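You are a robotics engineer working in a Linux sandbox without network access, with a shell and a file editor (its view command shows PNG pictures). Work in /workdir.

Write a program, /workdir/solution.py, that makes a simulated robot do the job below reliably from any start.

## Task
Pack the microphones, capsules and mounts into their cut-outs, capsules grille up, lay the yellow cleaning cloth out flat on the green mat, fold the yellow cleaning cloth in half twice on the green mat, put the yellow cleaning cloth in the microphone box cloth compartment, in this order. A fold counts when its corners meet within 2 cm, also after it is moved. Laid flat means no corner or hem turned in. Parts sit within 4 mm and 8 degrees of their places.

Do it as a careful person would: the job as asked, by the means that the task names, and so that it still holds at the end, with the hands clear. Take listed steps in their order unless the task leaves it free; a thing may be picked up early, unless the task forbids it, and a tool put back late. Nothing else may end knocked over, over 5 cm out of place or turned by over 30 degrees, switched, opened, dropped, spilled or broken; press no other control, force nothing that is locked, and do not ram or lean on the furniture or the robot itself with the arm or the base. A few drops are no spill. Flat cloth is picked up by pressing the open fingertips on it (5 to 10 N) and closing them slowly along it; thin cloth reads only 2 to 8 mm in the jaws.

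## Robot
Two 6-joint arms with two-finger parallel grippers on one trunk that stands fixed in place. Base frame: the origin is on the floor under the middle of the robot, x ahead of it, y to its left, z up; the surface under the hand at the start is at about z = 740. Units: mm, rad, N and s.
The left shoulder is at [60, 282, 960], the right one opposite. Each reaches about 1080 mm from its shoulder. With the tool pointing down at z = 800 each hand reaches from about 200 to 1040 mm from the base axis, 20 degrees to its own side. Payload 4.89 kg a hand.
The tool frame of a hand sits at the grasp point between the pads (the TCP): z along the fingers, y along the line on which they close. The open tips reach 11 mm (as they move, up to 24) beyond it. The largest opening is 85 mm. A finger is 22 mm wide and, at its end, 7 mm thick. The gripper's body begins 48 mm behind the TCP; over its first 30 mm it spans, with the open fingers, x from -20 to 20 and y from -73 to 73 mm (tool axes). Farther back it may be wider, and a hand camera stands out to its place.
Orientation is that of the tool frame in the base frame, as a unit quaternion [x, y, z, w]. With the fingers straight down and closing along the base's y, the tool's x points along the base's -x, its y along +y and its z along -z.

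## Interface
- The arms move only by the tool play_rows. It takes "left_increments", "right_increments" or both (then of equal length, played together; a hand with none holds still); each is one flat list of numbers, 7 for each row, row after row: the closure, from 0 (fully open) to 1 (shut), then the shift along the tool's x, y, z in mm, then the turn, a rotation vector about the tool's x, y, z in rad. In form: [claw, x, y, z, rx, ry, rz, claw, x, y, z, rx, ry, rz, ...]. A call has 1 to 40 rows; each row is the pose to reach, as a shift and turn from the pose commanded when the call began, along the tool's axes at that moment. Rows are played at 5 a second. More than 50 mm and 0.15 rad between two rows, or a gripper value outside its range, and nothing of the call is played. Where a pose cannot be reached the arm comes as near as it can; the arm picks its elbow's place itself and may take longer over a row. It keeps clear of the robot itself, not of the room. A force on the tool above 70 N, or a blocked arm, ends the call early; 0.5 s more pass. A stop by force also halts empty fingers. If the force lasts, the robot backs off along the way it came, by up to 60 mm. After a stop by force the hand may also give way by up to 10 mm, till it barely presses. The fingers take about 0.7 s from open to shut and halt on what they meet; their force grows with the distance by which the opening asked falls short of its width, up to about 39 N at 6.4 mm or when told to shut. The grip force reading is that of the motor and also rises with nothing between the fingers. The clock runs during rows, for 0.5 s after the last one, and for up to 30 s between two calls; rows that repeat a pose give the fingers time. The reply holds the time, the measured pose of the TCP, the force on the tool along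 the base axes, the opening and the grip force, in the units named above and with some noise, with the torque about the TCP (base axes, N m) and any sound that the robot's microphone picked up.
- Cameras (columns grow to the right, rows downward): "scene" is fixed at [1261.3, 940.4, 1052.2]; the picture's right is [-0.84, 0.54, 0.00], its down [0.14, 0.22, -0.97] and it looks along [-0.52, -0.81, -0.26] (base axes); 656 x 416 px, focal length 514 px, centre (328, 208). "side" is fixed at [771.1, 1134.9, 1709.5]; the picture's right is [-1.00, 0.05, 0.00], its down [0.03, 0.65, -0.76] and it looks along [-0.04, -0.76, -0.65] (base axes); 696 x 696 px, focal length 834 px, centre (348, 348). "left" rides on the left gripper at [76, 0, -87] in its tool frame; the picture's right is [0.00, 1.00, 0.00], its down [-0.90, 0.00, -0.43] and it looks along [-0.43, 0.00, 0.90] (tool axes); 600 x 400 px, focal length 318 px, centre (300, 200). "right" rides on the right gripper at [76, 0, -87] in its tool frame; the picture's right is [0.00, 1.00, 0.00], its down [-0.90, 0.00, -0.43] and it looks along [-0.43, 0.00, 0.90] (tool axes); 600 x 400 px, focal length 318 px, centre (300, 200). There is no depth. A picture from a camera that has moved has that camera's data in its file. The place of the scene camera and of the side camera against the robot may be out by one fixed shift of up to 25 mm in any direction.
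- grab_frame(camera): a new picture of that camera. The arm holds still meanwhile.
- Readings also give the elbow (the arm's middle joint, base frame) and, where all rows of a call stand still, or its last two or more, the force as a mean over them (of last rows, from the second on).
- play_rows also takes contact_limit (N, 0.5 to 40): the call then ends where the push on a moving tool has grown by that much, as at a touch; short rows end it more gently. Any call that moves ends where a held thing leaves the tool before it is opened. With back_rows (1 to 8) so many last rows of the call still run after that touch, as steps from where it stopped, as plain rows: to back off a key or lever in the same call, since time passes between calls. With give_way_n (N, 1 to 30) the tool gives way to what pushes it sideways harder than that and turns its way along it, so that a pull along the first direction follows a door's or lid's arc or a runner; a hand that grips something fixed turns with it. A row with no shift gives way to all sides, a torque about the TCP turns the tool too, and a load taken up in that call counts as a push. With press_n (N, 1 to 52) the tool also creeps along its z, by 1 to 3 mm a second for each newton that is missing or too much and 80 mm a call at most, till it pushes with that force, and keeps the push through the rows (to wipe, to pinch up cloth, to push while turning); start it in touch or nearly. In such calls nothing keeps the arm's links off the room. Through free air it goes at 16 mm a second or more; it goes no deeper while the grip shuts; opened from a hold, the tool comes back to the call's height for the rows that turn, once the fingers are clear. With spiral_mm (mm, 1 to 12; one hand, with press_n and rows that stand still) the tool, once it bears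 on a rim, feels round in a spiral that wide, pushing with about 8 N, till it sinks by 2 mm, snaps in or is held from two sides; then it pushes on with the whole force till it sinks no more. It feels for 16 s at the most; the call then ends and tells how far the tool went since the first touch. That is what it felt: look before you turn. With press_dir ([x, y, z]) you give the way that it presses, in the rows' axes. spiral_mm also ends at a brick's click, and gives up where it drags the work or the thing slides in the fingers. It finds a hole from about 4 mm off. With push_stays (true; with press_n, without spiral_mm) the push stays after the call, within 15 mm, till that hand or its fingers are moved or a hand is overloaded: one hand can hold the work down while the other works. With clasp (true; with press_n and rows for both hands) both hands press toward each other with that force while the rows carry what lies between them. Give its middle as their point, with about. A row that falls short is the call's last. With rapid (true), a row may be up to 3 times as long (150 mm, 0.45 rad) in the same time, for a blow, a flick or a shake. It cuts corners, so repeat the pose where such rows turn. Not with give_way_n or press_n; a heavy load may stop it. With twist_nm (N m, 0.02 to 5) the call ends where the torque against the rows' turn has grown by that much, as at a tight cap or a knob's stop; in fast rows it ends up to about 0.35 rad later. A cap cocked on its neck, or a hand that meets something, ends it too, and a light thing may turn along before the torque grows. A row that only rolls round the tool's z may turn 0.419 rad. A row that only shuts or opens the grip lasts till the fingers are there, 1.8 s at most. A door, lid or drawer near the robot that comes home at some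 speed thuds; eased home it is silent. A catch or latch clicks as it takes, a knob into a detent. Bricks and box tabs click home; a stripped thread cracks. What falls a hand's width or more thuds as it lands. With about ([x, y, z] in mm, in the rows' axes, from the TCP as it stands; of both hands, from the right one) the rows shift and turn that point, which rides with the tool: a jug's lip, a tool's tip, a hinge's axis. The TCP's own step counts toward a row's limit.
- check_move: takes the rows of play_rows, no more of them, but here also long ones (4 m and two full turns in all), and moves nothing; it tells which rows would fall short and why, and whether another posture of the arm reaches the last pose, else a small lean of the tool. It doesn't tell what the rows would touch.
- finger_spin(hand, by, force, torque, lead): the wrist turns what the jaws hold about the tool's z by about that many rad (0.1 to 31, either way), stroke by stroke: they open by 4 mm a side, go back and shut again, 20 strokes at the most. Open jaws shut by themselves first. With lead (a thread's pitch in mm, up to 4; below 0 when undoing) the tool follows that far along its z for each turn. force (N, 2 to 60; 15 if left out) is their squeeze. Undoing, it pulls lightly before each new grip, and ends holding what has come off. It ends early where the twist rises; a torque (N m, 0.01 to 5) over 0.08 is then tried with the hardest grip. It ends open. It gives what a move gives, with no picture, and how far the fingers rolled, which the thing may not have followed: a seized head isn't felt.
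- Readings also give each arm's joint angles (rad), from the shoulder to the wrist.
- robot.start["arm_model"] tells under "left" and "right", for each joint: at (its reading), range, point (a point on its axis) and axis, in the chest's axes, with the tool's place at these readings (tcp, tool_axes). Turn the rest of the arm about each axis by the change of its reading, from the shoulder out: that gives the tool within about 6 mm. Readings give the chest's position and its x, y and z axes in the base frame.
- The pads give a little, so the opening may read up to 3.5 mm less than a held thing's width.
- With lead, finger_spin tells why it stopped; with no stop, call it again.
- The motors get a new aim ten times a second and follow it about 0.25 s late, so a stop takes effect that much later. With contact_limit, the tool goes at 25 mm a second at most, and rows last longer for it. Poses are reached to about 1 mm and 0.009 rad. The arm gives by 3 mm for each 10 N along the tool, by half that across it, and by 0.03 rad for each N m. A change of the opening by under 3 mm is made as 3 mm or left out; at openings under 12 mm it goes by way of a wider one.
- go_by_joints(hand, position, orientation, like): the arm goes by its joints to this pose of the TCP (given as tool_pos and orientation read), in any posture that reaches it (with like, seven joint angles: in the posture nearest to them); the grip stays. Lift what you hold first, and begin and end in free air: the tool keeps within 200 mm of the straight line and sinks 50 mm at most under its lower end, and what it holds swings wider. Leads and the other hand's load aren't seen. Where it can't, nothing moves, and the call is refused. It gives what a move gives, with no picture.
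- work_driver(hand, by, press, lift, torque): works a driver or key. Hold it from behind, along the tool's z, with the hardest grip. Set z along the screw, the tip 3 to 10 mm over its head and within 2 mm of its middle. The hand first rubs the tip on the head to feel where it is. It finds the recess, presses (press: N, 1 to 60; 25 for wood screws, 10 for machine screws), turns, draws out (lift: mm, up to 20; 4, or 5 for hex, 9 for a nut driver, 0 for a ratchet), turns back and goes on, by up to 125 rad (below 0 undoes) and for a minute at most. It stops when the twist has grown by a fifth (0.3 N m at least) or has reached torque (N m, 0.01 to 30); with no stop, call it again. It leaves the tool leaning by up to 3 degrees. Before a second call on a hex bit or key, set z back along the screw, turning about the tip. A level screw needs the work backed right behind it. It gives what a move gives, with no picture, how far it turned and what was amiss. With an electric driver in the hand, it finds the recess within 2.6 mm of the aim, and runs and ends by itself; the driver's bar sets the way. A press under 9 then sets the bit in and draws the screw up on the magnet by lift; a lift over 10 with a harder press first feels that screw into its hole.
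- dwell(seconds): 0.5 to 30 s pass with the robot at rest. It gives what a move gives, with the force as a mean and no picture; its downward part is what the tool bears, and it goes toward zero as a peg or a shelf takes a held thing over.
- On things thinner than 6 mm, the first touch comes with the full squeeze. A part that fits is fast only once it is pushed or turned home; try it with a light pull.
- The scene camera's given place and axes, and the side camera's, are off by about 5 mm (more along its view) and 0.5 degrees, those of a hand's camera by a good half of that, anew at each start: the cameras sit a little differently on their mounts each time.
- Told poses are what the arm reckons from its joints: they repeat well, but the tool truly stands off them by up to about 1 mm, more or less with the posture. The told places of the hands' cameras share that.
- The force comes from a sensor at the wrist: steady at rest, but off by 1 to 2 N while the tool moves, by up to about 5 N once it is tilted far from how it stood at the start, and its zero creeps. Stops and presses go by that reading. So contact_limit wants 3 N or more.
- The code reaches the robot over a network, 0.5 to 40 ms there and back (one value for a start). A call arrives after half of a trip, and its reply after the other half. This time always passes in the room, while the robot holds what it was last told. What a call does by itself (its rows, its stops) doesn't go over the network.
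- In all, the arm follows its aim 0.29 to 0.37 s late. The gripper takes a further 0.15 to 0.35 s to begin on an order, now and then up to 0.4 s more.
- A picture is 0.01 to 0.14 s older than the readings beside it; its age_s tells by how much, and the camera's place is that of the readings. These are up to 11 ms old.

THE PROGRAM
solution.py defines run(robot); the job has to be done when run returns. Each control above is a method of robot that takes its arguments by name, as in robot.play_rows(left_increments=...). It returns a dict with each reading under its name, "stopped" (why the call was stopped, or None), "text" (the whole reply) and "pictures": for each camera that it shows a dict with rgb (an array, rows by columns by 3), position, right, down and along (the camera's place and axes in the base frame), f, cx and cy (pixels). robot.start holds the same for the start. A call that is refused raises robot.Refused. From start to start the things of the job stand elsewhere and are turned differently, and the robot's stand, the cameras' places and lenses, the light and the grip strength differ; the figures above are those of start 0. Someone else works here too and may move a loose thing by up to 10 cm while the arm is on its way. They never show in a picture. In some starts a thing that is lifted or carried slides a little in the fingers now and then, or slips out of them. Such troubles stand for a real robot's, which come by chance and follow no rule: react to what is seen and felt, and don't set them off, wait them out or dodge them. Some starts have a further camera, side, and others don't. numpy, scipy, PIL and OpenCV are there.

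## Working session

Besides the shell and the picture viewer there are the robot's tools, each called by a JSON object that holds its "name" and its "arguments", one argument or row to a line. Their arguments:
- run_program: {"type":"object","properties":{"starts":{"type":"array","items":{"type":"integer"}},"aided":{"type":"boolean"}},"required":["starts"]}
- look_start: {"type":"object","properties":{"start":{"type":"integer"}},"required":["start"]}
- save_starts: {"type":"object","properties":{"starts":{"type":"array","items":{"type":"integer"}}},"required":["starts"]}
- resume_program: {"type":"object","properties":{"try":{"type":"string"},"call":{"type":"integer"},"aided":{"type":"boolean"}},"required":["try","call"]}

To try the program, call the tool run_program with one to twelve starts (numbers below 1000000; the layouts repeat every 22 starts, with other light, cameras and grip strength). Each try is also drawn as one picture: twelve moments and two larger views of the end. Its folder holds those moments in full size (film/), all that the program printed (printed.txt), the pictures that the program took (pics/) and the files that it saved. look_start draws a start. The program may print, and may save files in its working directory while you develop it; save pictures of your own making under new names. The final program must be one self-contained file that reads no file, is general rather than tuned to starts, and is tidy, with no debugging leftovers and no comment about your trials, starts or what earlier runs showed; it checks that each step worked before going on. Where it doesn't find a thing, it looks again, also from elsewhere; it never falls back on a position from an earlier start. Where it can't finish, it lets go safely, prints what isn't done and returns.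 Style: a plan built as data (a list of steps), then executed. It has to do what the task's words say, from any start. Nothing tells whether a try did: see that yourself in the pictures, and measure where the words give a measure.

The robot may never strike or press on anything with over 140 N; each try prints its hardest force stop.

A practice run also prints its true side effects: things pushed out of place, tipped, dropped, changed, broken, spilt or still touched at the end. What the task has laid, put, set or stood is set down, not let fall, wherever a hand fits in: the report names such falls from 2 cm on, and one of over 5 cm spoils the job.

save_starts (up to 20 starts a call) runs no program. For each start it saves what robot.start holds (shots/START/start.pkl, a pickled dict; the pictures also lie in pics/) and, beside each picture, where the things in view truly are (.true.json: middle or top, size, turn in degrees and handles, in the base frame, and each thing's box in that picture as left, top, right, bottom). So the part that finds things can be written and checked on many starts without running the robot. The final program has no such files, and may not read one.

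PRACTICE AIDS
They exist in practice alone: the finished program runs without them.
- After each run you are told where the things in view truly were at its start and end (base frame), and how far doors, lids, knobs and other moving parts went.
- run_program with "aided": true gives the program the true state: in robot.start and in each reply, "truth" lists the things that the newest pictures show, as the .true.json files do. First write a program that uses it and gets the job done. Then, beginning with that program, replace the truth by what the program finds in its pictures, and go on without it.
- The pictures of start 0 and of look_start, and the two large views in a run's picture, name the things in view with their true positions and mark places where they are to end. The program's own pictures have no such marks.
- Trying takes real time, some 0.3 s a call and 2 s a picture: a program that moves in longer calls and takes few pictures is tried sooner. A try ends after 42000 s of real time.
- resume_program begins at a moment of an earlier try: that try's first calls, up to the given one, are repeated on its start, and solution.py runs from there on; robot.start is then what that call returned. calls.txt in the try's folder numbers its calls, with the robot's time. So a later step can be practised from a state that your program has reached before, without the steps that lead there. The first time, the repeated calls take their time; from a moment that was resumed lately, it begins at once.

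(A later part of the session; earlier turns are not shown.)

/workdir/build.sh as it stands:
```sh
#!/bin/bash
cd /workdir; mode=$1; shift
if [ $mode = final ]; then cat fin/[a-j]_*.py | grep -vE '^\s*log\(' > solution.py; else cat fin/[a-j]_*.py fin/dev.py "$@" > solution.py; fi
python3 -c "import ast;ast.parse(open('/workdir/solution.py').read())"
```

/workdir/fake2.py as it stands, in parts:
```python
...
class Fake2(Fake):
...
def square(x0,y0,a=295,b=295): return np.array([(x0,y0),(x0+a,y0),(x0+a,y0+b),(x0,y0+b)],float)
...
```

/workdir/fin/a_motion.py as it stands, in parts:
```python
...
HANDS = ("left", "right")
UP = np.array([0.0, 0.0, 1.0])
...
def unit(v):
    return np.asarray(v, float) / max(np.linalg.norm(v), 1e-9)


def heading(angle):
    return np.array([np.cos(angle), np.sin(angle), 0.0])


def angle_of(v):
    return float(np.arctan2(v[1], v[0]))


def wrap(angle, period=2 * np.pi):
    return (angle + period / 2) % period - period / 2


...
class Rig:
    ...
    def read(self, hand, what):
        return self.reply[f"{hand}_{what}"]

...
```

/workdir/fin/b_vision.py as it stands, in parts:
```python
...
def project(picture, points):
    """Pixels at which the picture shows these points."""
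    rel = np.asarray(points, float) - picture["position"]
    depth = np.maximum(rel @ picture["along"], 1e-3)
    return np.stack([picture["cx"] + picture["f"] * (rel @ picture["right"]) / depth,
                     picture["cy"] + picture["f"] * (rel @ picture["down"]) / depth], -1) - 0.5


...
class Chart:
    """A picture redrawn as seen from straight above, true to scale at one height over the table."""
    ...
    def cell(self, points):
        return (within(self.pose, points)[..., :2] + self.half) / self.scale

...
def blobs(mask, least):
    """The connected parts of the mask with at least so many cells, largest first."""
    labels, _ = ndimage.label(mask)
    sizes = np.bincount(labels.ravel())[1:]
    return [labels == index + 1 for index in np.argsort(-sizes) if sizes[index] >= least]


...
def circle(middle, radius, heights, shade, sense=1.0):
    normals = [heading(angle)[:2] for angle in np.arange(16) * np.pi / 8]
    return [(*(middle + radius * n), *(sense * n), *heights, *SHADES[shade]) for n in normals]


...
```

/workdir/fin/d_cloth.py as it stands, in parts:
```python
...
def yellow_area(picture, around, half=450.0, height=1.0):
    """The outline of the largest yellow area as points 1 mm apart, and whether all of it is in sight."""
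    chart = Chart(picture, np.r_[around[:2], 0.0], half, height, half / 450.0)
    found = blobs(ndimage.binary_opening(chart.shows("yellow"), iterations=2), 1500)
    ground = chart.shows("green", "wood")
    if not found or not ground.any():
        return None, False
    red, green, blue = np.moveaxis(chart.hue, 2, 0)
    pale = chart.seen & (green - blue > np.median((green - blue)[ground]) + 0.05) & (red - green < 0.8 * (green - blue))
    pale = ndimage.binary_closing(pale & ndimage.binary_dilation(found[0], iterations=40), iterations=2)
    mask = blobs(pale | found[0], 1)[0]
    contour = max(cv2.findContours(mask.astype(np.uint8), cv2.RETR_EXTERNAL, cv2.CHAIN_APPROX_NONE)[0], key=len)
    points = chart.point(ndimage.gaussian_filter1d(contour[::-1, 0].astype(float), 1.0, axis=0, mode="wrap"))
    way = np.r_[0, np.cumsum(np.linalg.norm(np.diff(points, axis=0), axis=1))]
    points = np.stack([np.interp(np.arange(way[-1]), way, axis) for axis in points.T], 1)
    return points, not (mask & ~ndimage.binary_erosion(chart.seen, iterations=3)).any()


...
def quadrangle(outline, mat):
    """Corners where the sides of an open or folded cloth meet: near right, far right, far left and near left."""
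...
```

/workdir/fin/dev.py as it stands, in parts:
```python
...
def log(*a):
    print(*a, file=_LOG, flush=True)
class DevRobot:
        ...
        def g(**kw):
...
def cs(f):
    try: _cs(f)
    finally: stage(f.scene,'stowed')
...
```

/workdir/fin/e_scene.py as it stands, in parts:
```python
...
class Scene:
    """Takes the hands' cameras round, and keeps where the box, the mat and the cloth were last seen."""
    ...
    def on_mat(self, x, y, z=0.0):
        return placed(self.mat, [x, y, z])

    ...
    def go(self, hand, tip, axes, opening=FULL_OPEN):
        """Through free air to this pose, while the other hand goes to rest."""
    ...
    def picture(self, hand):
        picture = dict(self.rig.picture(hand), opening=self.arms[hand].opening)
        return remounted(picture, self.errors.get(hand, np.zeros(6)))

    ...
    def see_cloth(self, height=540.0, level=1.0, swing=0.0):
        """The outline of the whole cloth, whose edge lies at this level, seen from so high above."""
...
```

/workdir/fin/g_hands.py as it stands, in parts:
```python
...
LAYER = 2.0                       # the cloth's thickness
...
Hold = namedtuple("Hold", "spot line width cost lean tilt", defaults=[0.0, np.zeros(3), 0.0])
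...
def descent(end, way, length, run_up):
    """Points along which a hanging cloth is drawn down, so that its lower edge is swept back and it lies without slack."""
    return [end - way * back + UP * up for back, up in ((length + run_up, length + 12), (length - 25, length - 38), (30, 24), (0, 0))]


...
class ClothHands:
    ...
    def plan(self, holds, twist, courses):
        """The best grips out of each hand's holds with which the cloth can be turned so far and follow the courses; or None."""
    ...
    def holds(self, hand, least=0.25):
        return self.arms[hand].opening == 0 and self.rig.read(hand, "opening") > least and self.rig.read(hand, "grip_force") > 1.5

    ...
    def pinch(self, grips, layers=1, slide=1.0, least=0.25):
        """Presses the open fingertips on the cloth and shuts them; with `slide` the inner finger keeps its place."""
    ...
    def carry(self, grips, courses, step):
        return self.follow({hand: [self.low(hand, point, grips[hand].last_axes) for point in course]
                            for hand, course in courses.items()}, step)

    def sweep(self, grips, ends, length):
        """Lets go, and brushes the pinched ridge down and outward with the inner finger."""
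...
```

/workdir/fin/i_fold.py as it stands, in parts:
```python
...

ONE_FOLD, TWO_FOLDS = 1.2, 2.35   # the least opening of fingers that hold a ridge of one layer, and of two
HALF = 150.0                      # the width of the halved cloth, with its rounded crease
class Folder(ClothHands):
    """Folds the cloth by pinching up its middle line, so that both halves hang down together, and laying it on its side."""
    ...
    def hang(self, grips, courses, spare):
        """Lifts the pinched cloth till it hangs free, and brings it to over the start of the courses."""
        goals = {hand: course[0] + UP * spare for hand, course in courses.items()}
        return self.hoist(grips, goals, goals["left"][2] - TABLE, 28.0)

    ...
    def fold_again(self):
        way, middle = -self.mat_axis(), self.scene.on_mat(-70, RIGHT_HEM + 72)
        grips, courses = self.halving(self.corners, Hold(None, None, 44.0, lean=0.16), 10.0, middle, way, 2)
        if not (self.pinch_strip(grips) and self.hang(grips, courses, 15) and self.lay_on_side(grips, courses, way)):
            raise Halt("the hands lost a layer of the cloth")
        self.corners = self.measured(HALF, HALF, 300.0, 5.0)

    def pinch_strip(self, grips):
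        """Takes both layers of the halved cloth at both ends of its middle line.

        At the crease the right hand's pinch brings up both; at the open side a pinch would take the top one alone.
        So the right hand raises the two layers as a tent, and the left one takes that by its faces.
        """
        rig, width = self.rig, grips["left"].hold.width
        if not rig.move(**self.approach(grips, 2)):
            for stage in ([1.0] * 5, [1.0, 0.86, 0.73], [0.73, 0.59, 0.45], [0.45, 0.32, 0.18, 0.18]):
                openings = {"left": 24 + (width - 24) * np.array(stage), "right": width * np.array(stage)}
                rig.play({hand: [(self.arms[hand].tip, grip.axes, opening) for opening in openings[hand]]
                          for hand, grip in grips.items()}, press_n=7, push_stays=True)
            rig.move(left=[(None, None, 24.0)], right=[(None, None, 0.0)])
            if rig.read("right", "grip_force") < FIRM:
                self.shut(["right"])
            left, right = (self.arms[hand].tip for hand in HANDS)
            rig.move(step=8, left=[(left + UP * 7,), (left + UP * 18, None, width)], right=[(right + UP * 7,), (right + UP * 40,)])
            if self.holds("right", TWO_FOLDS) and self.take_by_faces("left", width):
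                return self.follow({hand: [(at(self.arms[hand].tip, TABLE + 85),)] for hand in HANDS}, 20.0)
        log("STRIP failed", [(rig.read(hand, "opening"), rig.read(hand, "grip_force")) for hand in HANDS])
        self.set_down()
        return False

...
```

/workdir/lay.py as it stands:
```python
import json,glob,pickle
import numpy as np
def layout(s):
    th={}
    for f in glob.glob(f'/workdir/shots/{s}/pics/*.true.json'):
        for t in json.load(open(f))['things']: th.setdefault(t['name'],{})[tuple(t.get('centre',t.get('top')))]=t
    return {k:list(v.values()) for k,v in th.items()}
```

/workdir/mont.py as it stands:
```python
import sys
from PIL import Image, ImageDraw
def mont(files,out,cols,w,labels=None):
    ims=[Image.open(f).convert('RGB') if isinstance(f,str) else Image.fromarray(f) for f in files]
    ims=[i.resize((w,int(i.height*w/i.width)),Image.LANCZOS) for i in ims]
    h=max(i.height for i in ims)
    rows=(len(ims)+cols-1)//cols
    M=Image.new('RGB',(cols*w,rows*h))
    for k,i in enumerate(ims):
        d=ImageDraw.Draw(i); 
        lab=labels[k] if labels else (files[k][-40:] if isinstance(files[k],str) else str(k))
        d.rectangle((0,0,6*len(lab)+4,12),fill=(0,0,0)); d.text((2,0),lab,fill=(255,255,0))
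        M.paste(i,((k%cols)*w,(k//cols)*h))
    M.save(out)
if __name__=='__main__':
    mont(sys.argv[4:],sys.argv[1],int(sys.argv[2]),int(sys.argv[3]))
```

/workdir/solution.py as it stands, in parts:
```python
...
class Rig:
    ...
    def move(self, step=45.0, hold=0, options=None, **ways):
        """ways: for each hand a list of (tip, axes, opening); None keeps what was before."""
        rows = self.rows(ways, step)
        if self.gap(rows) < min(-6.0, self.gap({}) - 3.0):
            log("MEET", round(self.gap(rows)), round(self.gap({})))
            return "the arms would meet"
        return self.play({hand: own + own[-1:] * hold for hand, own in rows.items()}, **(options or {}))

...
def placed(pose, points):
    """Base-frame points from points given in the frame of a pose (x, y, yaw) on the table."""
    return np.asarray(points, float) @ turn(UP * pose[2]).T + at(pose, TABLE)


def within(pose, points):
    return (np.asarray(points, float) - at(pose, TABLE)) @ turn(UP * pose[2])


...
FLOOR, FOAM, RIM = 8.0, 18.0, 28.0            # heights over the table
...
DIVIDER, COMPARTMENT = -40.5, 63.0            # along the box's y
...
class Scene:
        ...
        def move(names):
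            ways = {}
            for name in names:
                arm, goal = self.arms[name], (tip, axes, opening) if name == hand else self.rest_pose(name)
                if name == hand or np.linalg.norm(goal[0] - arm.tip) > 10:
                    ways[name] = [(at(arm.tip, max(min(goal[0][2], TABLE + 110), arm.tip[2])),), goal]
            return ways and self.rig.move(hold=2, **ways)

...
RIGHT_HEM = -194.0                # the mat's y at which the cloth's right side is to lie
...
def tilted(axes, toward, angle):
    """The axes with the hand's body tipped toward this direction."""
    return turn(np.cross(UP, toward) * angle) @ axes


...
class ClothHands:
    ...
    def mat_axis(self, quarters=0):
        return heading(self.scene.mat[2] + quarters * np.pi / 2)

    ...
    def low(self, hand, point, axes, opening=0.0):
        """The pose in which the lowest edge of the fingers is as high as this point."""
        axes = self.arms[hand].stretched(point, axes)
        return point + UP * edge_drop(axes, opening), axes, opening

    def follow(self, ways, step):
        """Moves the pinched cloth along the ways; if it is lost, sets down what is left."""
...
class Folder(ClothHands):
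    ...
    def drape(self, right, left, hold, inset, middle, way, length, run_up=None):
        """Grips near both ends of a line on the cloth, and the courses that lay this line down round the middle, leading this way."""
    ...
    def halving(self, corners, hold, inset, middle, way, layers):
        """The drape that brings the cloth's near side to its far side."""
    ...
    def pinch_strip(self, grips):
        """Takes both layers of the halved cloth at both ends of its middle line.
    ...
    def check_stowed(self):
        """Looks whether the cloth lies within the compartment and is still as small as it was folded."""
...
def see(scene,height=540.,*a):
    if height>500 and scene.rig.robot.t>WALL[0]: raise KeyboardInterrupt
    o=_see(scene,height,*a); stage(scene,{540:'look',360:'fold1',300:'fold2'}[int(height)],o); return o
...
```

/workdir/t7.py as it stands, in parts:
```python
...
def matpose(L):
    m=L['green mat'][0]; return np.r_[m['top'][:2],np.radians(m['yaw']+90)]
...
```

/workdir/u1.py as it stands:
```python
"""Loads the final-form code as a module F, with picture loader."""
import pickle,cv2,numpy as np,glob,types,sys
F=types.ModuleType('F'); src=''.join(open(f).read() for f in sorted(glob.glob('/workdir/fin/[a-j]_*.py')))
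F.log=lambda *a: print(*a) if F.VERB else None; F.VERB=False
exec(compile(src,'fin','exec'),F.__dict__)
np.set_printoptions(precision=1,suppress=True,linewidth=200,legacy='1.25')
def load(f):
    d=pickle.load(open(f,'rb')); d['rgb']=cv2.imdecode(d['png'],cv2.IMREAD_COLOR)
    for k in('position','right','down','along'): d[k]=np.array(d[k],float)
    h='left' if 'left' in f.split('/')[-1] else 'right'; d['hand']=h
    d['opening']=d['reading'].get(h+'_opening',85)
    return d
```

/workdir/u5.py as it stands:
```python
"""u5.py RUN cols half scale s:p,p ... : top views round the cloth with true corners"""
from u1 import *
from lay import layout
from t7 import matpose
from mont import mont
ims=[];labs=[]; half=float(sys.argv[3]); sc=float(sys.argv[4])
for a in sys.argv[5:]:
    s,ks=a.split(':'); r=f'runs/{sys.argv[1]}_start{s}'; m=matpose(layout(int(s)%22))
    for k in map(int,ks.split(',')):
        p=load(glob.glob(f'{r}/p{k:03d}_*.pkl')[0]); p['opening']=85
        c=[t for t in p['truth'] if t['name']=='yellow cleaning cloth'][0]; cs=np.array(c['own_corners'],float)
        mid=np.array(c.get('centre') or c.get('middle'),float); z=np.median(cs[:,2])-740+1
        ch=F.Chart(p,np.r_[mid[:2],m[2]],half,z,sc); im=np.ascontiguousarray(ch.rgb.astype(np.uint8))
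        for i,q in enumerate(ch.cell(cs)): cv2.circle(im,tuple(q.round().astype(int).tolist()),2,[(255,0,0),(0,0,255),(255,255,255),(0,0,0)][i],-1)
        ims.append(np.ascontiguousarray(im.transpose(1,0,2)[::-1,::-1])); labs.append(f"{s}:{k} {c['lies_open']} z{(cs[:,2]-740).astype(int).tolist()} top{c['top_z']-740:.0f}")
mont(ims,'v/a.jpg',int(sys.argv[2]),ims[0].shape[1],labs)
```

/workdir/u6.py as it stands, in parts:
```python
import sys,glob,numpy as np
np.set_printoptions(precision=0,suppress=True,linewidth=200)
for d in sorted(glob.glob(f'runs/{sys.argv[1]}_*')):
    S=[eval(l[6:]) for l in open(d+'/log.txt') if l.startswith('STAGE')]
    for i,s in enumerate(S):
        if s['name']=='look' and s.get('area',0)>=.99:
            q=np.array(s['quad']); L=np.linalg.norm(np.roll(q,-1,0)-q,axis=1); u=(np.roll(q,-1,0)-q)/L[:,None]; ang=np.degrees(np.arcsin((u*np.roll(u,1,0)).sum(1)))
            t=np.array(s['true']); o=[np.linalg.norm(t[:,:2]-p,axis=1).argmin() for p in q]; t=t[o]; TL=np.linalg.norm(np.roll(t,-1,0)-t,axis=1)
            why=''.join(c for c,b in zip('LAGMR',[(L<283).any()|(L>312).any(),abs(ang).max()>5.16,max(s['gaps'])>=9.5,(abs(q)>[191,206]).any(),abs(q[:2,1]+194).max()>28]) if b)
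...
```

```bash
cd /workdir
python3 - <<'E'
p='fin/i_fold.py'; s=open(p).read()
s=s.replace('''if self.holds("right", TWO_FOLDS) and self.take_by_faces''','''if self.holds("right", ONE_FOLD) and self.take_by_faces''')
s=s.replace("ONE_FOLD, TWO_FOLDS = 1.2, 2.35","ONE_FOLD, TWO_FOLDS = 1.2, 2.15")
open(p,'w').write(s)
p='fin/d_cloth.py'; s=open(p).read()
s=s.replace('''    pale = ndimage.binary_closing(pale & ndimage.binary_dilation(found[0], iterations=40), iterations=2)
    mask = blobs(pale | found[0], 1)[0]
''','''    yellow = np.any(found, axis=0)
    mask = blobs(ndimage.binary_closing(pale & ndimage.binary_dilation(yellow, iterations=40), iterations=2) | yellow, 1)[0]
''')
open(p,'w').write(s)
E
cat > x1.py <<'E'
def setup(robot,box,mat,err):
    sc=Scene(robot); sc.errors['left']=np.r_[err[:3],np.radians(err[3:])]; sc.mat=np.r_[mat[:2],np.radians(mat[2])]; sc.box=np.r_[box[:2],np.radians(box[2])]
    return sc,Folder(sc)
def look(f,l=HALF,w=HALF,h=300.,lev=5.):
    q=quadrangle(f.scene.see_cloth(h,lev,np.pi/2*(l>w+50)),f.scene.mat); log('MEASURED',np.array([c.lengths[0] for c in q]),[round(c.gap,1) for c in q]); return [c.point for c in q]
def apex_carry(f,apex,centre,middle,way,bite=32.,w=44.,tilt=.15,run_up=45,hands=HANDS,rel='sweep'):
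    out=unit(apex-centre); length=np.linalg.norm(apex-centre)*2-bite; twist=wrap(angle_of(way)-angle_of(out))
    hold=Hold(apex-out*(bite-w/2),angle_of(out),w,tilt=tilt); end=middle+way*(length-bite)/2+UP*(4*LAYER+.7)
    for h in hands:
        courses={h:descent(end,way,length,run_up)}; g=f.plan({h:[hold]},twist,courses)
        if g: break
    log('APEX',h,round(np.degrees(twist)))
    f.scene.go(h,g[h].tip+UP*90,g[h].axes,w)
    if f.pinch(g,4,1.,ONE_FOLD) and f.hang(g,courses,15):
        f.rig.picture('scene')
        if f.carry(g,courses,28.): f.sweep(g,{h:end},36.)
    f.scene.cloth=middle
def main(robot):
    sc,f=setup(robot,(607,68,-134),(846.3,348.7,-45),[-3.3,.2,2.5,-.25,.2,.26]); sc.cloth=sc.on_mat(-30,-120)
    f.corners=look(f,300,150,360.,2.5)
    try: f.fold_again()
    except Halt as e: log('HALT',e); f.corners=look(f)
    c=f.corners; apex_carry(f,c[0],np.mean(c,0),sc.on_mat(-20,-60),heading(sc.mat[2]-.75*np.pi)); c=look(f)
    apex_carry(f,c[0],np.mean(c,0),sc.on_mat(-20,-60),heading(sc.mat[2]-.75*np.pi),bite=42.,w=54.); look(f)
E
./build.sh dev x1.py
```

```text
(no output)
```

{"name": "resume_program", "arguments": {
  "try": "018_start1",
  "call": 174,
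  "aided": true
}}

```text
start 1: the program ran to its end; ended at 448 s after 41 calls; force stops 0; side effects: none; picture: runs/035_start1/film.png
truly, at the start (base frame, mm): microphone box middle [725.0, 58.0, 754.0], turned -124.0 degrees; pencil microphone middle [788.0, 46.0, 758.0], turned -30.0 degrees; microphone capsule middle [730.0, -39.0, 762.0], turned 56.0 degrees; swivel mount middle [762.0, 100.0, 764.0], turned -38.0 degrees; pencil microphone middle [830.0, 9.0, 758.0], turned -37.0 degrees; microphone capsule middle [778.0, -71.0, 762.0], turned 56.0 degrees; swivel mount middle [715.0, 29.0, 764.0], turned -31.0 degrees; yellow cleaning cloth middle [1033.0, 603.0, 757.0], its own corners [[1017.0, 489.0, 741.0], [1040.0, 585.0, 740.0], [1072.0, 719.0, 743.0], [953.0, 560.0, 742.0]], 29% lying open; green mat top [845.0, 350.0, 740.0], turned -135.0 degrees; microphone box cloth compartment top [777.0, 23.0, 748.0], turned -124.0 degrees; red jack plug middle [661.0, -234.0, 747.0], turned -135.0 degrees; blue jack plug middle [637.0, -258.0, 747.0], turned -135.0 degrees; red jack plug middle [687.0, -209.0, 747.0], turned -135.0 degrees; blue jack plug middle [612.0, -284.0, 747.0], turned -135.0 degrees; red jack lead middle [592.0, -140.0, 743.0]; blue jack lead middle [543.0, -189.0, 743.0]
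truly, at the end (base frame, mm): microphone box middle [607.0, 68.0, 754.0], turned -134.0 degrees; pencil microphone middle [546.0, 190.0, 758.0], turned -44.0 degrees; microphone capsule middle [483.0, 124.0, 762.0], turned 44.0 degrees; swivel mount middle [492.0, 52.0, 764.0], turned -135.0 degrees; pencil microphone middle [583.0, 155.0, 759.0], turned -44.0 degrees; microphone capsule middle [518.0, 89.0, 762.0], turned 43.0 degrees; swivel mount middle [448.0, 94.0, 764.0], turned -135.0 degrees; yellow cleaning cloth middle [768.0, 333.0, 751.0], its own corners [[854.0, 320.0, 755.0], [838.0, 412.0, 749.0], [863.0, 374.0, 742.0], [860.0, 341.0, 750.0]], 25% lying open; green mat top [845.0, 350.0, 740.0], turned -135.0 degrees; microphone box cloth compartment top [653.0, 24.0, 748.0], turned -134.0 degrees; blue jack plug middle [612.0, -284.0, 747.0], turned -135.0 degrees; blue jack lead middle [543.0, -189.0, 743.0]; blue jack plug middle [637.0, -258.0, 747.0], turned -135.0 degrees; red jack plug middle [661.0, -234.0, 747.0], turned -135.0 degrees; red jack lead middle [592.0, -140.0, 743.0]
```

```bash
cd /workdir; grep -v "^  #" runs/035_start1/log.txt | cut -c1-170; cat > u7.py <<'E'
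"""u7.py DIR cols: all pictures of a resume try; hand pictures as top views, fixed ones cropped"""
from u1 import *
from lay import layout
from t7 import matpose
from mont import mont
r=glob.glob(f'runs/{sys.argv[1]}_*')[0]; m=matpose(layout(int(r.split('start')[1])%22)); ims=[];labs=[]
for f in sorted(glob.glob(r+'/p*.pkl')):
    if len(sys.argv)>3 and str(int(f.split('/')[-1][1:4])) not in sys.argv[3].split(','): continue
    p=load(f); p['opening']=85; c=[t for t in p['truth'] if t['name']=='yellow cleaning cloth']
    if not c: continue
    c=c[0]; cs=np.array(c['own_corners'],float); mid=np.array(c.get('centre') or c.get('middle'),float)
    if 'scene' in f or 'side' in f or abs(p['along'][2])<.6:
        q=F.project(p,mid).astype(int); h=60 if 'scene' in f or 'side' in f else 150; x,y=np.clip(q[0]-h,0,p['rgb'].shape[1]-2*h),np.clip(q[1]-h,0,p['rgb'].shape[0]-2*h); im=cv2.resize(p['rgb'][y:y+2*h,x:x+2*h],(400,400),interpolation=cv2.INTER_CUBIC)
    else:
        half=170 if c['lies_open']>.4 else 120
        ch=F.Chart(p,np.r_[mid[:2],m[2]],half,np.median(cs[:,2])-739,half/200); im=np.ascontiguousarray(ch.rgb.astype(np.uint8))
        for i,q in enumerate(ch.cell(cs)): cv2.circle(im,tuple(q.round().astype(int).tolist()),2,[(255,0,0),(0,0,255),(255,255,255),(0,0,0)][i],-1)
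        im=np.ascontiguousarray(im.transpose(1,0,2)[::-1,::-1])
    ims.append(im); labs.append(f"{f[-13:-4]} z{(cs[:,2]-740).astype(int).tolist()} top{c['top_z']-740:.0f} sp{np.linalg.norm(cs[:,None]-cs,axis=2).max():.0f}")
mont(ims,'v/a.jpg',int(sys.argv[2]),330,labs)
E
python3 u7.py 035 3
```

```text
STAGE {'name': 'fold1', 'pic': 1, 't': 346.3, 'true': [[128.0, -57.0, 15.0], [-160.0, -52.0, 8.0], [-169.0, -55.0, 1.0], [126.0, -57.0, 7.0]], 'open': 0.52, 'top': 15.0, 
MEASURED [298.4 147.3 300.7 149.8] [2.1, 1.4, -2.9, 5.4]
DRAPE True 1
FACES 2.9 31.2 right 2.6
LAID [2.9, 2.6]
STAGE {'name': 'fold2', 'pic': 2, 't': 401.1, 'true': [[49.0, -42.0, 11.0], [39.0, -45.0, 1.0], [62.0, -51.0, 1.0], [60.0, -53.0, 5.0]], 'open': 0.26, 'top': 26.0, 'sprea
MEASURED [ 2.6 -5.   8.1 -1.9] [3.6, -2.6, 5.8, 0.7]
APEX left -4
PINCH 0 4 {'left': (2.6, 34.0, 9)}
STAGE {'name': 'fold2', 'pic': 4, 't': 424.6, 'true': [[-9.0, 42.0, 14.0], [-37.0, 48.0, 1.0], [-12.0, 42.0, 1.0], [-11.0, 43.0, 6.0]], 'open': 0.2, 'top': 49.0, 'spread'
MEASURED [158.6 159.9  95.1 143.1] [9.0, 5.0, 21.5, 0.7]
APEX left -16
PINCH 0 4 {'left': (2.6, 33.9, 9)}
STAGE {'name': 'fold2', 'pic': 6, 't': 447.8, 'true': [[26.0, -15.0, 15.0], [-51.0, 39.0, 9.0], [-6.0, 30.0, 2.0], [15.0, 4.0, 10.0]], 'open': 0.25, 'top': 33.0, 'spread'
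MEASURED [170.7 164.9  86.4 186.4] [25.8, 3.9, 5.6, 1.4]
```

View /workdir/v/a.jpg

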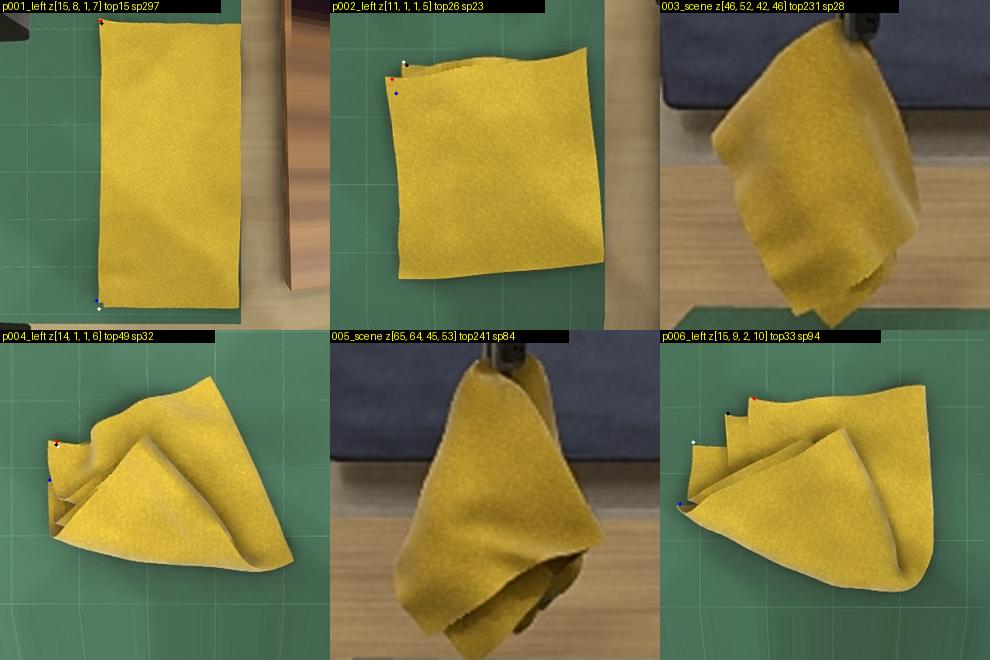

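```bash
cd /workdir
sed -n '/^def setup/,/^def apex_carry/p' x1.py | head -n -1 > xh.py
cat > x2.py <<'E'
def lay(f,grips,courses,way,rolls,spares):
    ways={h:[f.low(h,p+UP*s,tilted(grips[h].last_axes,way,r)) for p,r,s in zip(c,rolls[h],spares)] for h,c in courses.items()}
    return f.follow(ways,25.)
def fold2(f):
    way,middle=-f.mat_axis(),f.scene.on_mat(-70,RIGHT_HEM+72)
    grips,courses=f.halving(f.corners,Hold(None,None,44.,lean=.16),10.,middle,way,2)
    assert f.pinch_strip(grips) and f.hang(grips,courses,15)
    f.rig.picture('scene')
    assert lay(f,grips,courses,way,{'left':(0,.5,.85,.85),'right':(0,.36,.6,.6)},(0,0,0,5))
    f.rig.picture('scene')
    f.follow({h:[f.low(h,c[-1]+UP*1,grips[h].last_axes)] for h,c in courses.items()},25.)
    f.rig.picture('scene')
    log('TIPS',[within(f.scene.mat,a.tip) for a in f.arms.values()])
    f.rig.move(step=20,**{h:[(a.tip+way*4,None,16.),(a.tip+way*4+UP*12,),(a.tip+way*4+UP*70,)] for h,a in f.arms.items()})
    f.rig.picture('scene')
    return {h:c[-1] for h,c in courses.items()}
def stow(f,c,bite=14.,w=40.):
    sc=f.scene; hold=Hold(None,None,w,lean=.16,tilt=.15); nr,fr,fl,nl=c
    length=np.linalg.norm(fr+fl-nr-nl)/2-bite; out=np.cross(UP,unit(nl-nr))
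    right,left=(k-out*(bite-w/2) for k in(nr,nl))
    ways=[heading(sc.box[2]+q*np.pi/2) for q in range(4)]
    costs=[abs(wrap(angle_of(way)-angle_of(out)-.7))+more for way,more in zip(ways,(0,.9,0,.6))]
    for way in np.array(ways)[np.argsort(costs)]:
        middle=placed(sc.box,[0,COMPARTMENT,FLOOR+4*LAYER+.7])+way*(length-HALF/2-6)
        grips,courses=f.drape(right,left,hold,13.,middle,way,length+2,85)
        if grips: break
    log('BACKFINGER',[within(sc.mat,g.tip-out*w/2) for g in grips.values()])
    assert f.pinch(grips,4,1.,TWO_FOLDS) and f.hang(grips,courses,45)
    f.rig.picture('scene')
    assert lay(f,grips,courses,way,{h:(0,.35,.65,.45) for h in HANDS},(0,0,0,5))
    f.rig.picture('scene')
    clear={h:a.tip-24*a.axes[:,2] for h,a in f.arms.items()}
    f.rig.move(step=8,**{h:[(None,None,14.),(p,),(p+UP*30,)] for h,p in clear.items()})
    f.rig.move(**{h:[(p+UP*90,grips[h].last_axes)] for h,p in clear.items()})
    sc.cloth=middle; f.check_stowed()
def main(robot):
    sc,f=setup(robot,(607,68,-134),(846.3,348.7,-45),[-3.3,.2,2.5,-.25,.2,.26]); sc.cloth=sc.on_mat(-30,-120)
    f.corners=look(f,300,150,360.,2.5); fold2(f); c=look(f); log('QUAD',within(sc.mat,c)[:,:2].round().tolist()); stow(f,c)
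E
./build.sh dev xh.py x2.py
cat > fake7.py <<'E'
"""Dry run of a resume experiment on layout 1."""
from fake2 import *
f=Fake2(1); f.box=np.array([607,68,np.radians(-134)]); os.makedirs('/tmp/g',exist_ok=True); os.chdir('/tmp/g'); os.environ['W']='2.9'
G={}; exec(compile(open('/workdir/solution.py').read(),'/workdir/solution.py','exec'),G); S=G['Scene']; see=S.see_cloth; k=[0]
def see2(j,*a):
    f.poly=[square(-168,-202,300,150),square(-80,-198,142,150)][min(k[0],1)]; k[0]+=1; return see(j,*a)
S.see_cloth=see2; G['Folder'].check_stowed=lambda j:None; S.track_box=lambda j,p:True
pr=f.play_rows; f.play_rows=lambda **kw: dict(pr(**kw),stopped=None,left_grip_force=20,right_grip_force=20)
G['run'](f); print(f.t); os.system('grep -v "^  #\|^STAGE" log.txt | cut -c1-150')
E
python3 fake7.py
```

```text
MEASURED [296.8 149.4 297.8 150. ] [1.0, 1.3, 1.0, 1.0]
DRAPE True 0
FACES 2.9 20 right 2.9
TIPS [array([-70. , -63.6,  11.4]), array([ -70. , -180.4,   11.4])]
MEASURED [139.3 147.5 139.3 147. ] [0.7, 1.0, 0.7, 1.5]
QUAD [[-79.0, -198.0], [60.0, -199.0], [60.0, -51.0], [-79.0, -51.0]]
DRAPE True 91
BACKFINGER [array([-65.3, -72.3,   4.3]), array([ -65.3, -177.3,    4.3])]
PINCH 0 4 {'left': (2.9, 20, 12), 'right': (2.9, 20, 12)}
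54.1/workdir/fake7.py:9: SyntaxWarning: invalid escape sequence '\|'
  G['run'](f); print(f.t); os.system('grep -v "^  #\|^STAGE" log.txt | cut -c1-150')
```

```bash
cd /workdir && ls -la && wc -l fin/*.py && cat build.sh && cat xh.py && cat x2.py
```

```text
total 460
drwxr-xr-x   9 agent agent   4096 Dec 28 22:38 .
drwxr-xr-x  22 root  root    4096 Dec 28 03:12 ..
-rwxr-xr-x   1 agent agent    253 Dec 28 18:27 build.sh
-rw-r--r--   1 agent agent   1023 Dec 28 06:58 cyc.py
-rw-r--r--   1 agent agent   1407 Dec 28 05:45 dv.py
-rw-r--r--   1 agent agent   1208 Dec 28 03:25 exp1.py
-rw-r--r--   1 agent agent   7266 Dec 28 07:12 exp10.py
-rw-r--r--   1 agent agent   3374 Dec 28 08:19 exp11.py
-rw-r--r--   1 agent agent   1677 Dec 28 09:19 exp12.py
-rw-r--r--   1 agent agent    153 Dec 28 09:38 exp13.py
-rw-r--r--   1 agent agent    974 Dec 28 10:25 exp14.py
-rw-r--r--   1 agent agent   2750 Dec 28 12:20 exp15.py
-rw-r--r--   1 agent agent    611 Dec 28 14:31 exp16.py
-rw-r--r--   1 agent agent   2238 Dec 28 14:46 exp17.py
-rw-r--r--   1 agent agent   1232 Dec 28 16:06 exp18.py
-rw-r--r--   1 agent agent   1386 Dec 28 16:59 exp19.py
-rw-r--r--   1 agent agent    652 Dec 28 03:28 exp2.py
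-rw-r--r--   1 agent agent   2062 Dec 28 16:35 exp20.py
-rw-r--r--   1 agent agent   3225 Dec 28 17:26 exp21.py
-rw-r--r--   1 agent agent    258 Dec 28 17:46 exp22.py
-rw-r--r--   1 agent agent    786 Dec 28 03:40 exp3.py
-rw-r--r--   1 agent agent   6829 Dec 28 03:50 exp4.py
-rw-r--r--   1 agent agent   1290 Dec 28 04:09 exp5.py
-rw-r--r--   1 agent agent   1044 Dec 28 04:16 exp6.py
-rw-r--r--   1 agent agent   2491 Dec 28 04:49 exp7.py
-rw-r--r--   1 agent agent    512 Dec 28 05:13 exp8.py
-rw-r--r--   1 agent agent   7182 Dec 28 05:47 exp9.py
-rw-r--r--   1 agent agent   2806 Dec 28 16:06 exph.py
-rw-r--r--   1 agent agent   2543 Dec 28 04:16 exphead.py
-rw-r--r--   1 agent agent   2123 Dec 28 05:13 fake.py
-rw-r--r--   1 agent agent   3260 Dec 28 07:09 fake2.py
-rw-r--r--   1 agent agent   1442 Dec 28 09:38 fake3.py
-rw-r--r--   1 agent agent   1474 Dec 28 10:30 fake4.py
-rw-r--r--   1 agent agent    616 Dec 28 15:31 fake5.py
-rw-r--r--   1 agent agent   2179 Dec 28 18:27 fake6.py
-rw-r--r--   1 agent agent    728 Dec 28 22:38 fake7.py
drwxr-xr-x   2 agent agent   4096 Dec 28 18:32 fin
-rw-r--r--   1 agent agent    330 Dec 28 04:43 lastpics.py
-rw-r--r--   1 agent agent    300 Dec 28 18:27 lay.py
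-rwxr-xr-x   1 agent agent    144 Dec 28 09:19 mk.sh
-rw-r--r--   1 agent agent    764 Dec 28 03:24 mont.py
drwxr-xr-x   2 agent agent   4096 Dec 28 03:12 pics
-rw-r--r--   1 agent agent   1122 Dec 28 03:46 reach.py
drwxr-xr-x 109 agent agent   4096 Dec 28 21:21 runs
drwxr-xr-x  28 agent agent   4096 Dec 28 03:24 shots
-rw-r--r--   1 agent agent    450 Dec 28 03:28 show.py
-rw-r--r--   1 agent agent 100875 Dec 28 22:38 solution.py
drwxr-xr-x   2 agent agent   4096 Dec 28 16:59 src
-rw-r--r--   1 agent agent   1246 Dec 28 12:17 st.py
drwxr-xr-x   3 agent agent   4096 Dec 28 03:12 start0
-rw-r--r--   1 agent agent    643 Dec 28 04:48 t1.py
-rw-r--r--   1 agent agent    835 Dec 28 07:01 t10.py
-rw-r--r--   1 agent agent   1019 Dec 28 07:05 t11.py
-rw-r--r--   1 agent agent    214 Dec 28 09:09 t12.py
-rw-r--r--   1 agent agent   1297 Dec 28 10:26 t13.py
-rw-r--r--   1 agent agent    824 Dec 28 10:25 t14.py
-rw-r--r--   1 agent agent    826 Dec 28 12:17 t15.py
-rw-r--r--   1 agent agent    812 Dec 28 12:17 t16.py
-rw-r--r--   1 agent agent    237 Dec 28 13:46 t17.py
-rw-r--r--   1 agent agent    376 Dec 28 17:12 t18.py
-rw-r--r--   1 agent agent    568 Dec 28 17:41 t19.py
-rw-r--r--   1 agent agent   4026 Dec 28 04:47 t2.py
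-rw-r--r--   1 agent agent   1258 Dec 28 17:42 t20.py
-rw-r--r--   1 agent agent    797 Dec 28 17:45 t21.py
-rw-r--r--   1 agent agent   2629 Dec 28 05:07 t3.py
-rw-r--r--   1 agent agent    662 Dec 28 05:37 t4.py
-rw-r--r--   1 agent agent    710 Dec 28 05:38 t5.py
-rw-r--r--   1 agent agent    720 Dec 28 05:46 t6.py
-rw-r--r--   1 agent agent   1565 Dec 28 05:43 t7.py
-rw-r--r--   1 agent agent    863 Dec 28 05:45 t8.py
-rw-r--r--   1 agent agent    361 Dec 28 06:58 t9.py
-rw-r--r--   1 agent agent    653 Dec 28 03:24 tools_summary.py
-rw-r--r--   1 agent agent    702 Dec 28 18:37 u1.py
-rw-r--r--   1 agent agent   1491 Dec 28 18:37 u2.py
-rw-r--r--   1 agent agent   1432 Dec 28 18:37 u3.py
-rw-r--r--   1 agent agent   1257 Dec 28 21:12 u4.py
-rw-r--r--   1 agent agent   1139 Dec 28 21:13 u5.py
-rw-r--r--   1 agent agent    974 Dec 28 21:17 u6.py
-rw-r--r--   1 agent agent   1569 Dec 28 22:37 u7.py
drwxr-xr-x   2 agent agent   4096 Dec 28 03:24 v
-rwxr-xr-x   1 agent agent    101 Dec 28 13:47 var.sh
-rw-r--r--   1 agent agent     12 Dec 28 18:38 wall.py
-rw-r--r--   1 agent agent   1603 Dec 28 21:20 x1.py
-rw-r--r--   1 agent agent   2366 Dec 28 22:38 x2.py
-rw-r--r--   1 agent agent    436 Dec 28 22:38 xh.py
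  231 fin/a_motion.py
  189 fin/b_vision.py
  142 fin/c_kit.py
  127 fin/d_cloth.py
   57 fin/dev.py
  161 fin/e_scene.py
  247 fin/f_pack.py
  213 fin/g_hands.py
  187 fin/h_flatten.py
  158 fin/i_fold.py
   59 fin/j_plan.py
 1771 total
#!/bin/bash
cd /workdir; mode=$1; shift
if [ $mode = final ]; then cat fin/[a-j]_*.py | grep -vE '^\s*log\(' > solution.py; else cat fin/[a-j]_*.py fin/dev.py "$@" > solution.py; fi
python3 -c "import ast;ast.parse(open('/workdir/solution.py').read())"
def setup(robot,box,mat,err):
    sc=Scene(robot); sc.errors['left']=np.r_[err[:3],np.radians(err[3:])]; sc.mat=np.r_[mat[:2],np.radians(mat[2])]; sc.box=np.r_[box[:2],np.radians(box[2])]
    return sc,Folder(sc)
def look(f,l=HALF,w=HALF,h=300.,lev=5.):
    q=quadrangle(f.scene.see_cloth(h,lev,np.pi/2*(l>w+50)),f.scene.mat); log('MEASURED',np.array([c.lengths[0] for c in q]),[round(c.gap,1) for c in q]); return [c.point for c in q]
def lay(f,grips,courses,way,rolls,spares):
    ways={h:[f.low(h,p+UP*s,tilted(grips[h].last_axes,way,r)) for p,r,s in zip(c,rolls[h],spares)] for h,c in courses.items()}
    return f.follow(ways,25.)
def fold2(f):
    way,middle=-f.mat_axis(),f.scene.on_mat(-70,RIGHT_HEM+72)
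    grips,courses=f.halving(f.corners,Hold(None,None,44.,lean=.16),10.,middle,way,2)
    assert f.pinch_strip(grips) and f.hang(grips,courses,15)
    f.rig.picture('scene')
    assert lay(f,grips,courses,way,{'left':(0,.5,.85,.85),'right':(0,.36,.6,.6)},(0,0,0,5))
    f.rig.picture('scene')
    f.follow({h:[f.low(h,c[-1]+UP*1,grips[h].last_axes)] for h,c in courses.items()},25.)
    f.rig.picture('scene')
    log('TIPS',[within(f.scene.mat,a.tip) for a in f.arms.values()])
    f.rig.move(step=20,**{h:[(a.tip+way*4,None,16.),(a.tip+way*4+UP*12,),(a.tip+way*4+UP*70,)] for h,a in f.arms.items()})
    f.rig.picture('scene')
    return {h:c[-1] for h,c in courses.items()}
def stow(f,c,bite=14.,w=40.):
    sc=f.scene; hold=Hold(None,None,w,lean=.16,tilt=.15); nr,fr,fl,nl=c
    length=np.linalg.norm(fr+fl-nr-nl)/2-bite; out=np.cross(UP,unit(nl-nr))
    right,left=(k-out*(bite-w/2) for k in(nr,nl))
    ways=[heading(sc.box[2]+q*np.pi/2) for q in range(4)]
    costs=[abs(wrap(angle_of(way)-angle_of(out)-.7))+more for way,more in zip(ways,(0,.9,0,.6))]
    for way in np.array(ways)[np.argsort(costs)]:
        middle=placed(sc.box,[0,COMPARTMENT,FLOOR+4*LAYER+.7])+way*(length-HALF/2-6)
        grips,courses=f.drape(right,left,hold,13.,middle,way,length+2,85)
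        if grips: break
    log('BACKFINGER',[within(sc.mat,g.tip-out*w/2) for g in grips.values()])
    assert f.pinch(grips,4,1.,TWO_FOLDS) and f.hang(grips,courses,45)
    f.rig.picture('scene')
    assert lay(f,grips,courses,way,{h:(0,.35,.65,.45) for h in HANDS},(0,0,0,5))
    f.rig.picture('scene')
    clear={h:a.tip-24*a.axes[:,2] for h,a in f.arms.items()}
    f.rig.move(step=8,**{h:[(None,None,14.),(p,),(p+UP*30,)] for h,p in clear.items()})
    f.rig.move(**{h:[(p+UP*90,grips[h].last_axes)] for h,p in clear.items()})
    sc.cloth=middle; f.check_stowed()
def main(robot):
    sc,f=setup(robot,(607,68,-134),(846.3,348.7,-45),[-3.3,.2,2.5,-.25,.2,.26]); sc.cloth=sc.on_mat(-30,-120)
    f.corners=look(f,300,150,360.,2.5); fold2(f); c=look(f); log('QUAD',within(sc.mat,c)[:,:2].round().tolist()); stow(f,c)
```

{"name": "resume_program", "arguments": {
  "try": "018_start1",
  "call": 174,
  "aided": true
}}

```text
start 1: the program ran to its end; ended at 440 s after 44 calls; force stops 0; side effects: none; picture: runs/036_start1/film.png
truly, at the start (base frame, mm): microphone box middle [725.0, 58.0, 754.0], turned -124.0 degrees; pencil microphone middle [788.0, 46.0, 758.0], turned -30.0 degrees; microphone capsule middle [730.0, -39.0, 762.0], turned 56.0 degrees; swivel mount middle [762.0, 100.0, 764.0], turned -38.0 degrees; pencil microphone middle [830.0, 9.0, 758.0], turned -37.0 degrees; microphone capsule middle [778.0, -71.0, 762.0], turned 56.0 degrees; swivel mount middle [715.0, 29.0, 764.0], turned -31.0 degrees; yellow cleaning cloth middle [1033.0, 603.0, 757.0], its own corners [[1017.0, 489.0, 741.0], [1040.0, 585.0, 740.0], [1072.0, 719.0, 743.0], [953.0, 560.0, 742.0]], 29% lying open; green mat top [845.0, 350.0, 740.0],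 turned -135.0 degrees; microphone box cloth compartment top [777.0, 23.0, 748.0], turned -124.0 degrees; red jack plug middle [661.0, -234.0, 747.0], turned -135.0 degrees; blue jack plug middle [637.0, -258.0, 747.0], turned -135.0 degrees; red jack plug middle [687.0, -209.0, 747.0], turned -135.0 degrees; blue jack plug middle [612.0, -284.0, 747.0], turned -135.0 degrees; red jack lead middle [592.0, -140.0, 743.0]; blue jack lead middle [543.0, -189.0, 743.0]
truly, at the end (base frame, mm): microphone box middle [607.0, 68.0, 754.0], turned -134.0 degrees; pencil microphone middle [546.0, 190.0, 758.0], turned -44.0 degrees; microphone capsule middle [483.0, 124.0, 762.0], turned 44.0 degrees; swivel mount middle [492.0, 52.0, 764.0], turned -135.0 degrees; pencil microphone middle [583.0, 155.0, 759.0], turned -44.0 degrees; microphone capsule middle [518.0, 89.0, 762.0], turned 43.0 degrees; swivel mount middle [448.0, 94.0, 764.0], turned -135.0 degrees; yellow cleaning cloth middle [738.0, 273.0, 744.0], its own corners [[839.0, 274.0, 749.0], [829.0, 281.0, 741.0], [832.0, 234.0, 741.0], [835.0, 269.0, 743.0]], 27% lying open; green mat top [845.0, 350.0, 740.0], turned -135.0 degrees; microphone box cloth compartment top [653.0, 24.0, 748.0], turned -134.0 degrees; red jack lead middle [592.0, -140.0, 743.0]
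EXC AssertionError()
```

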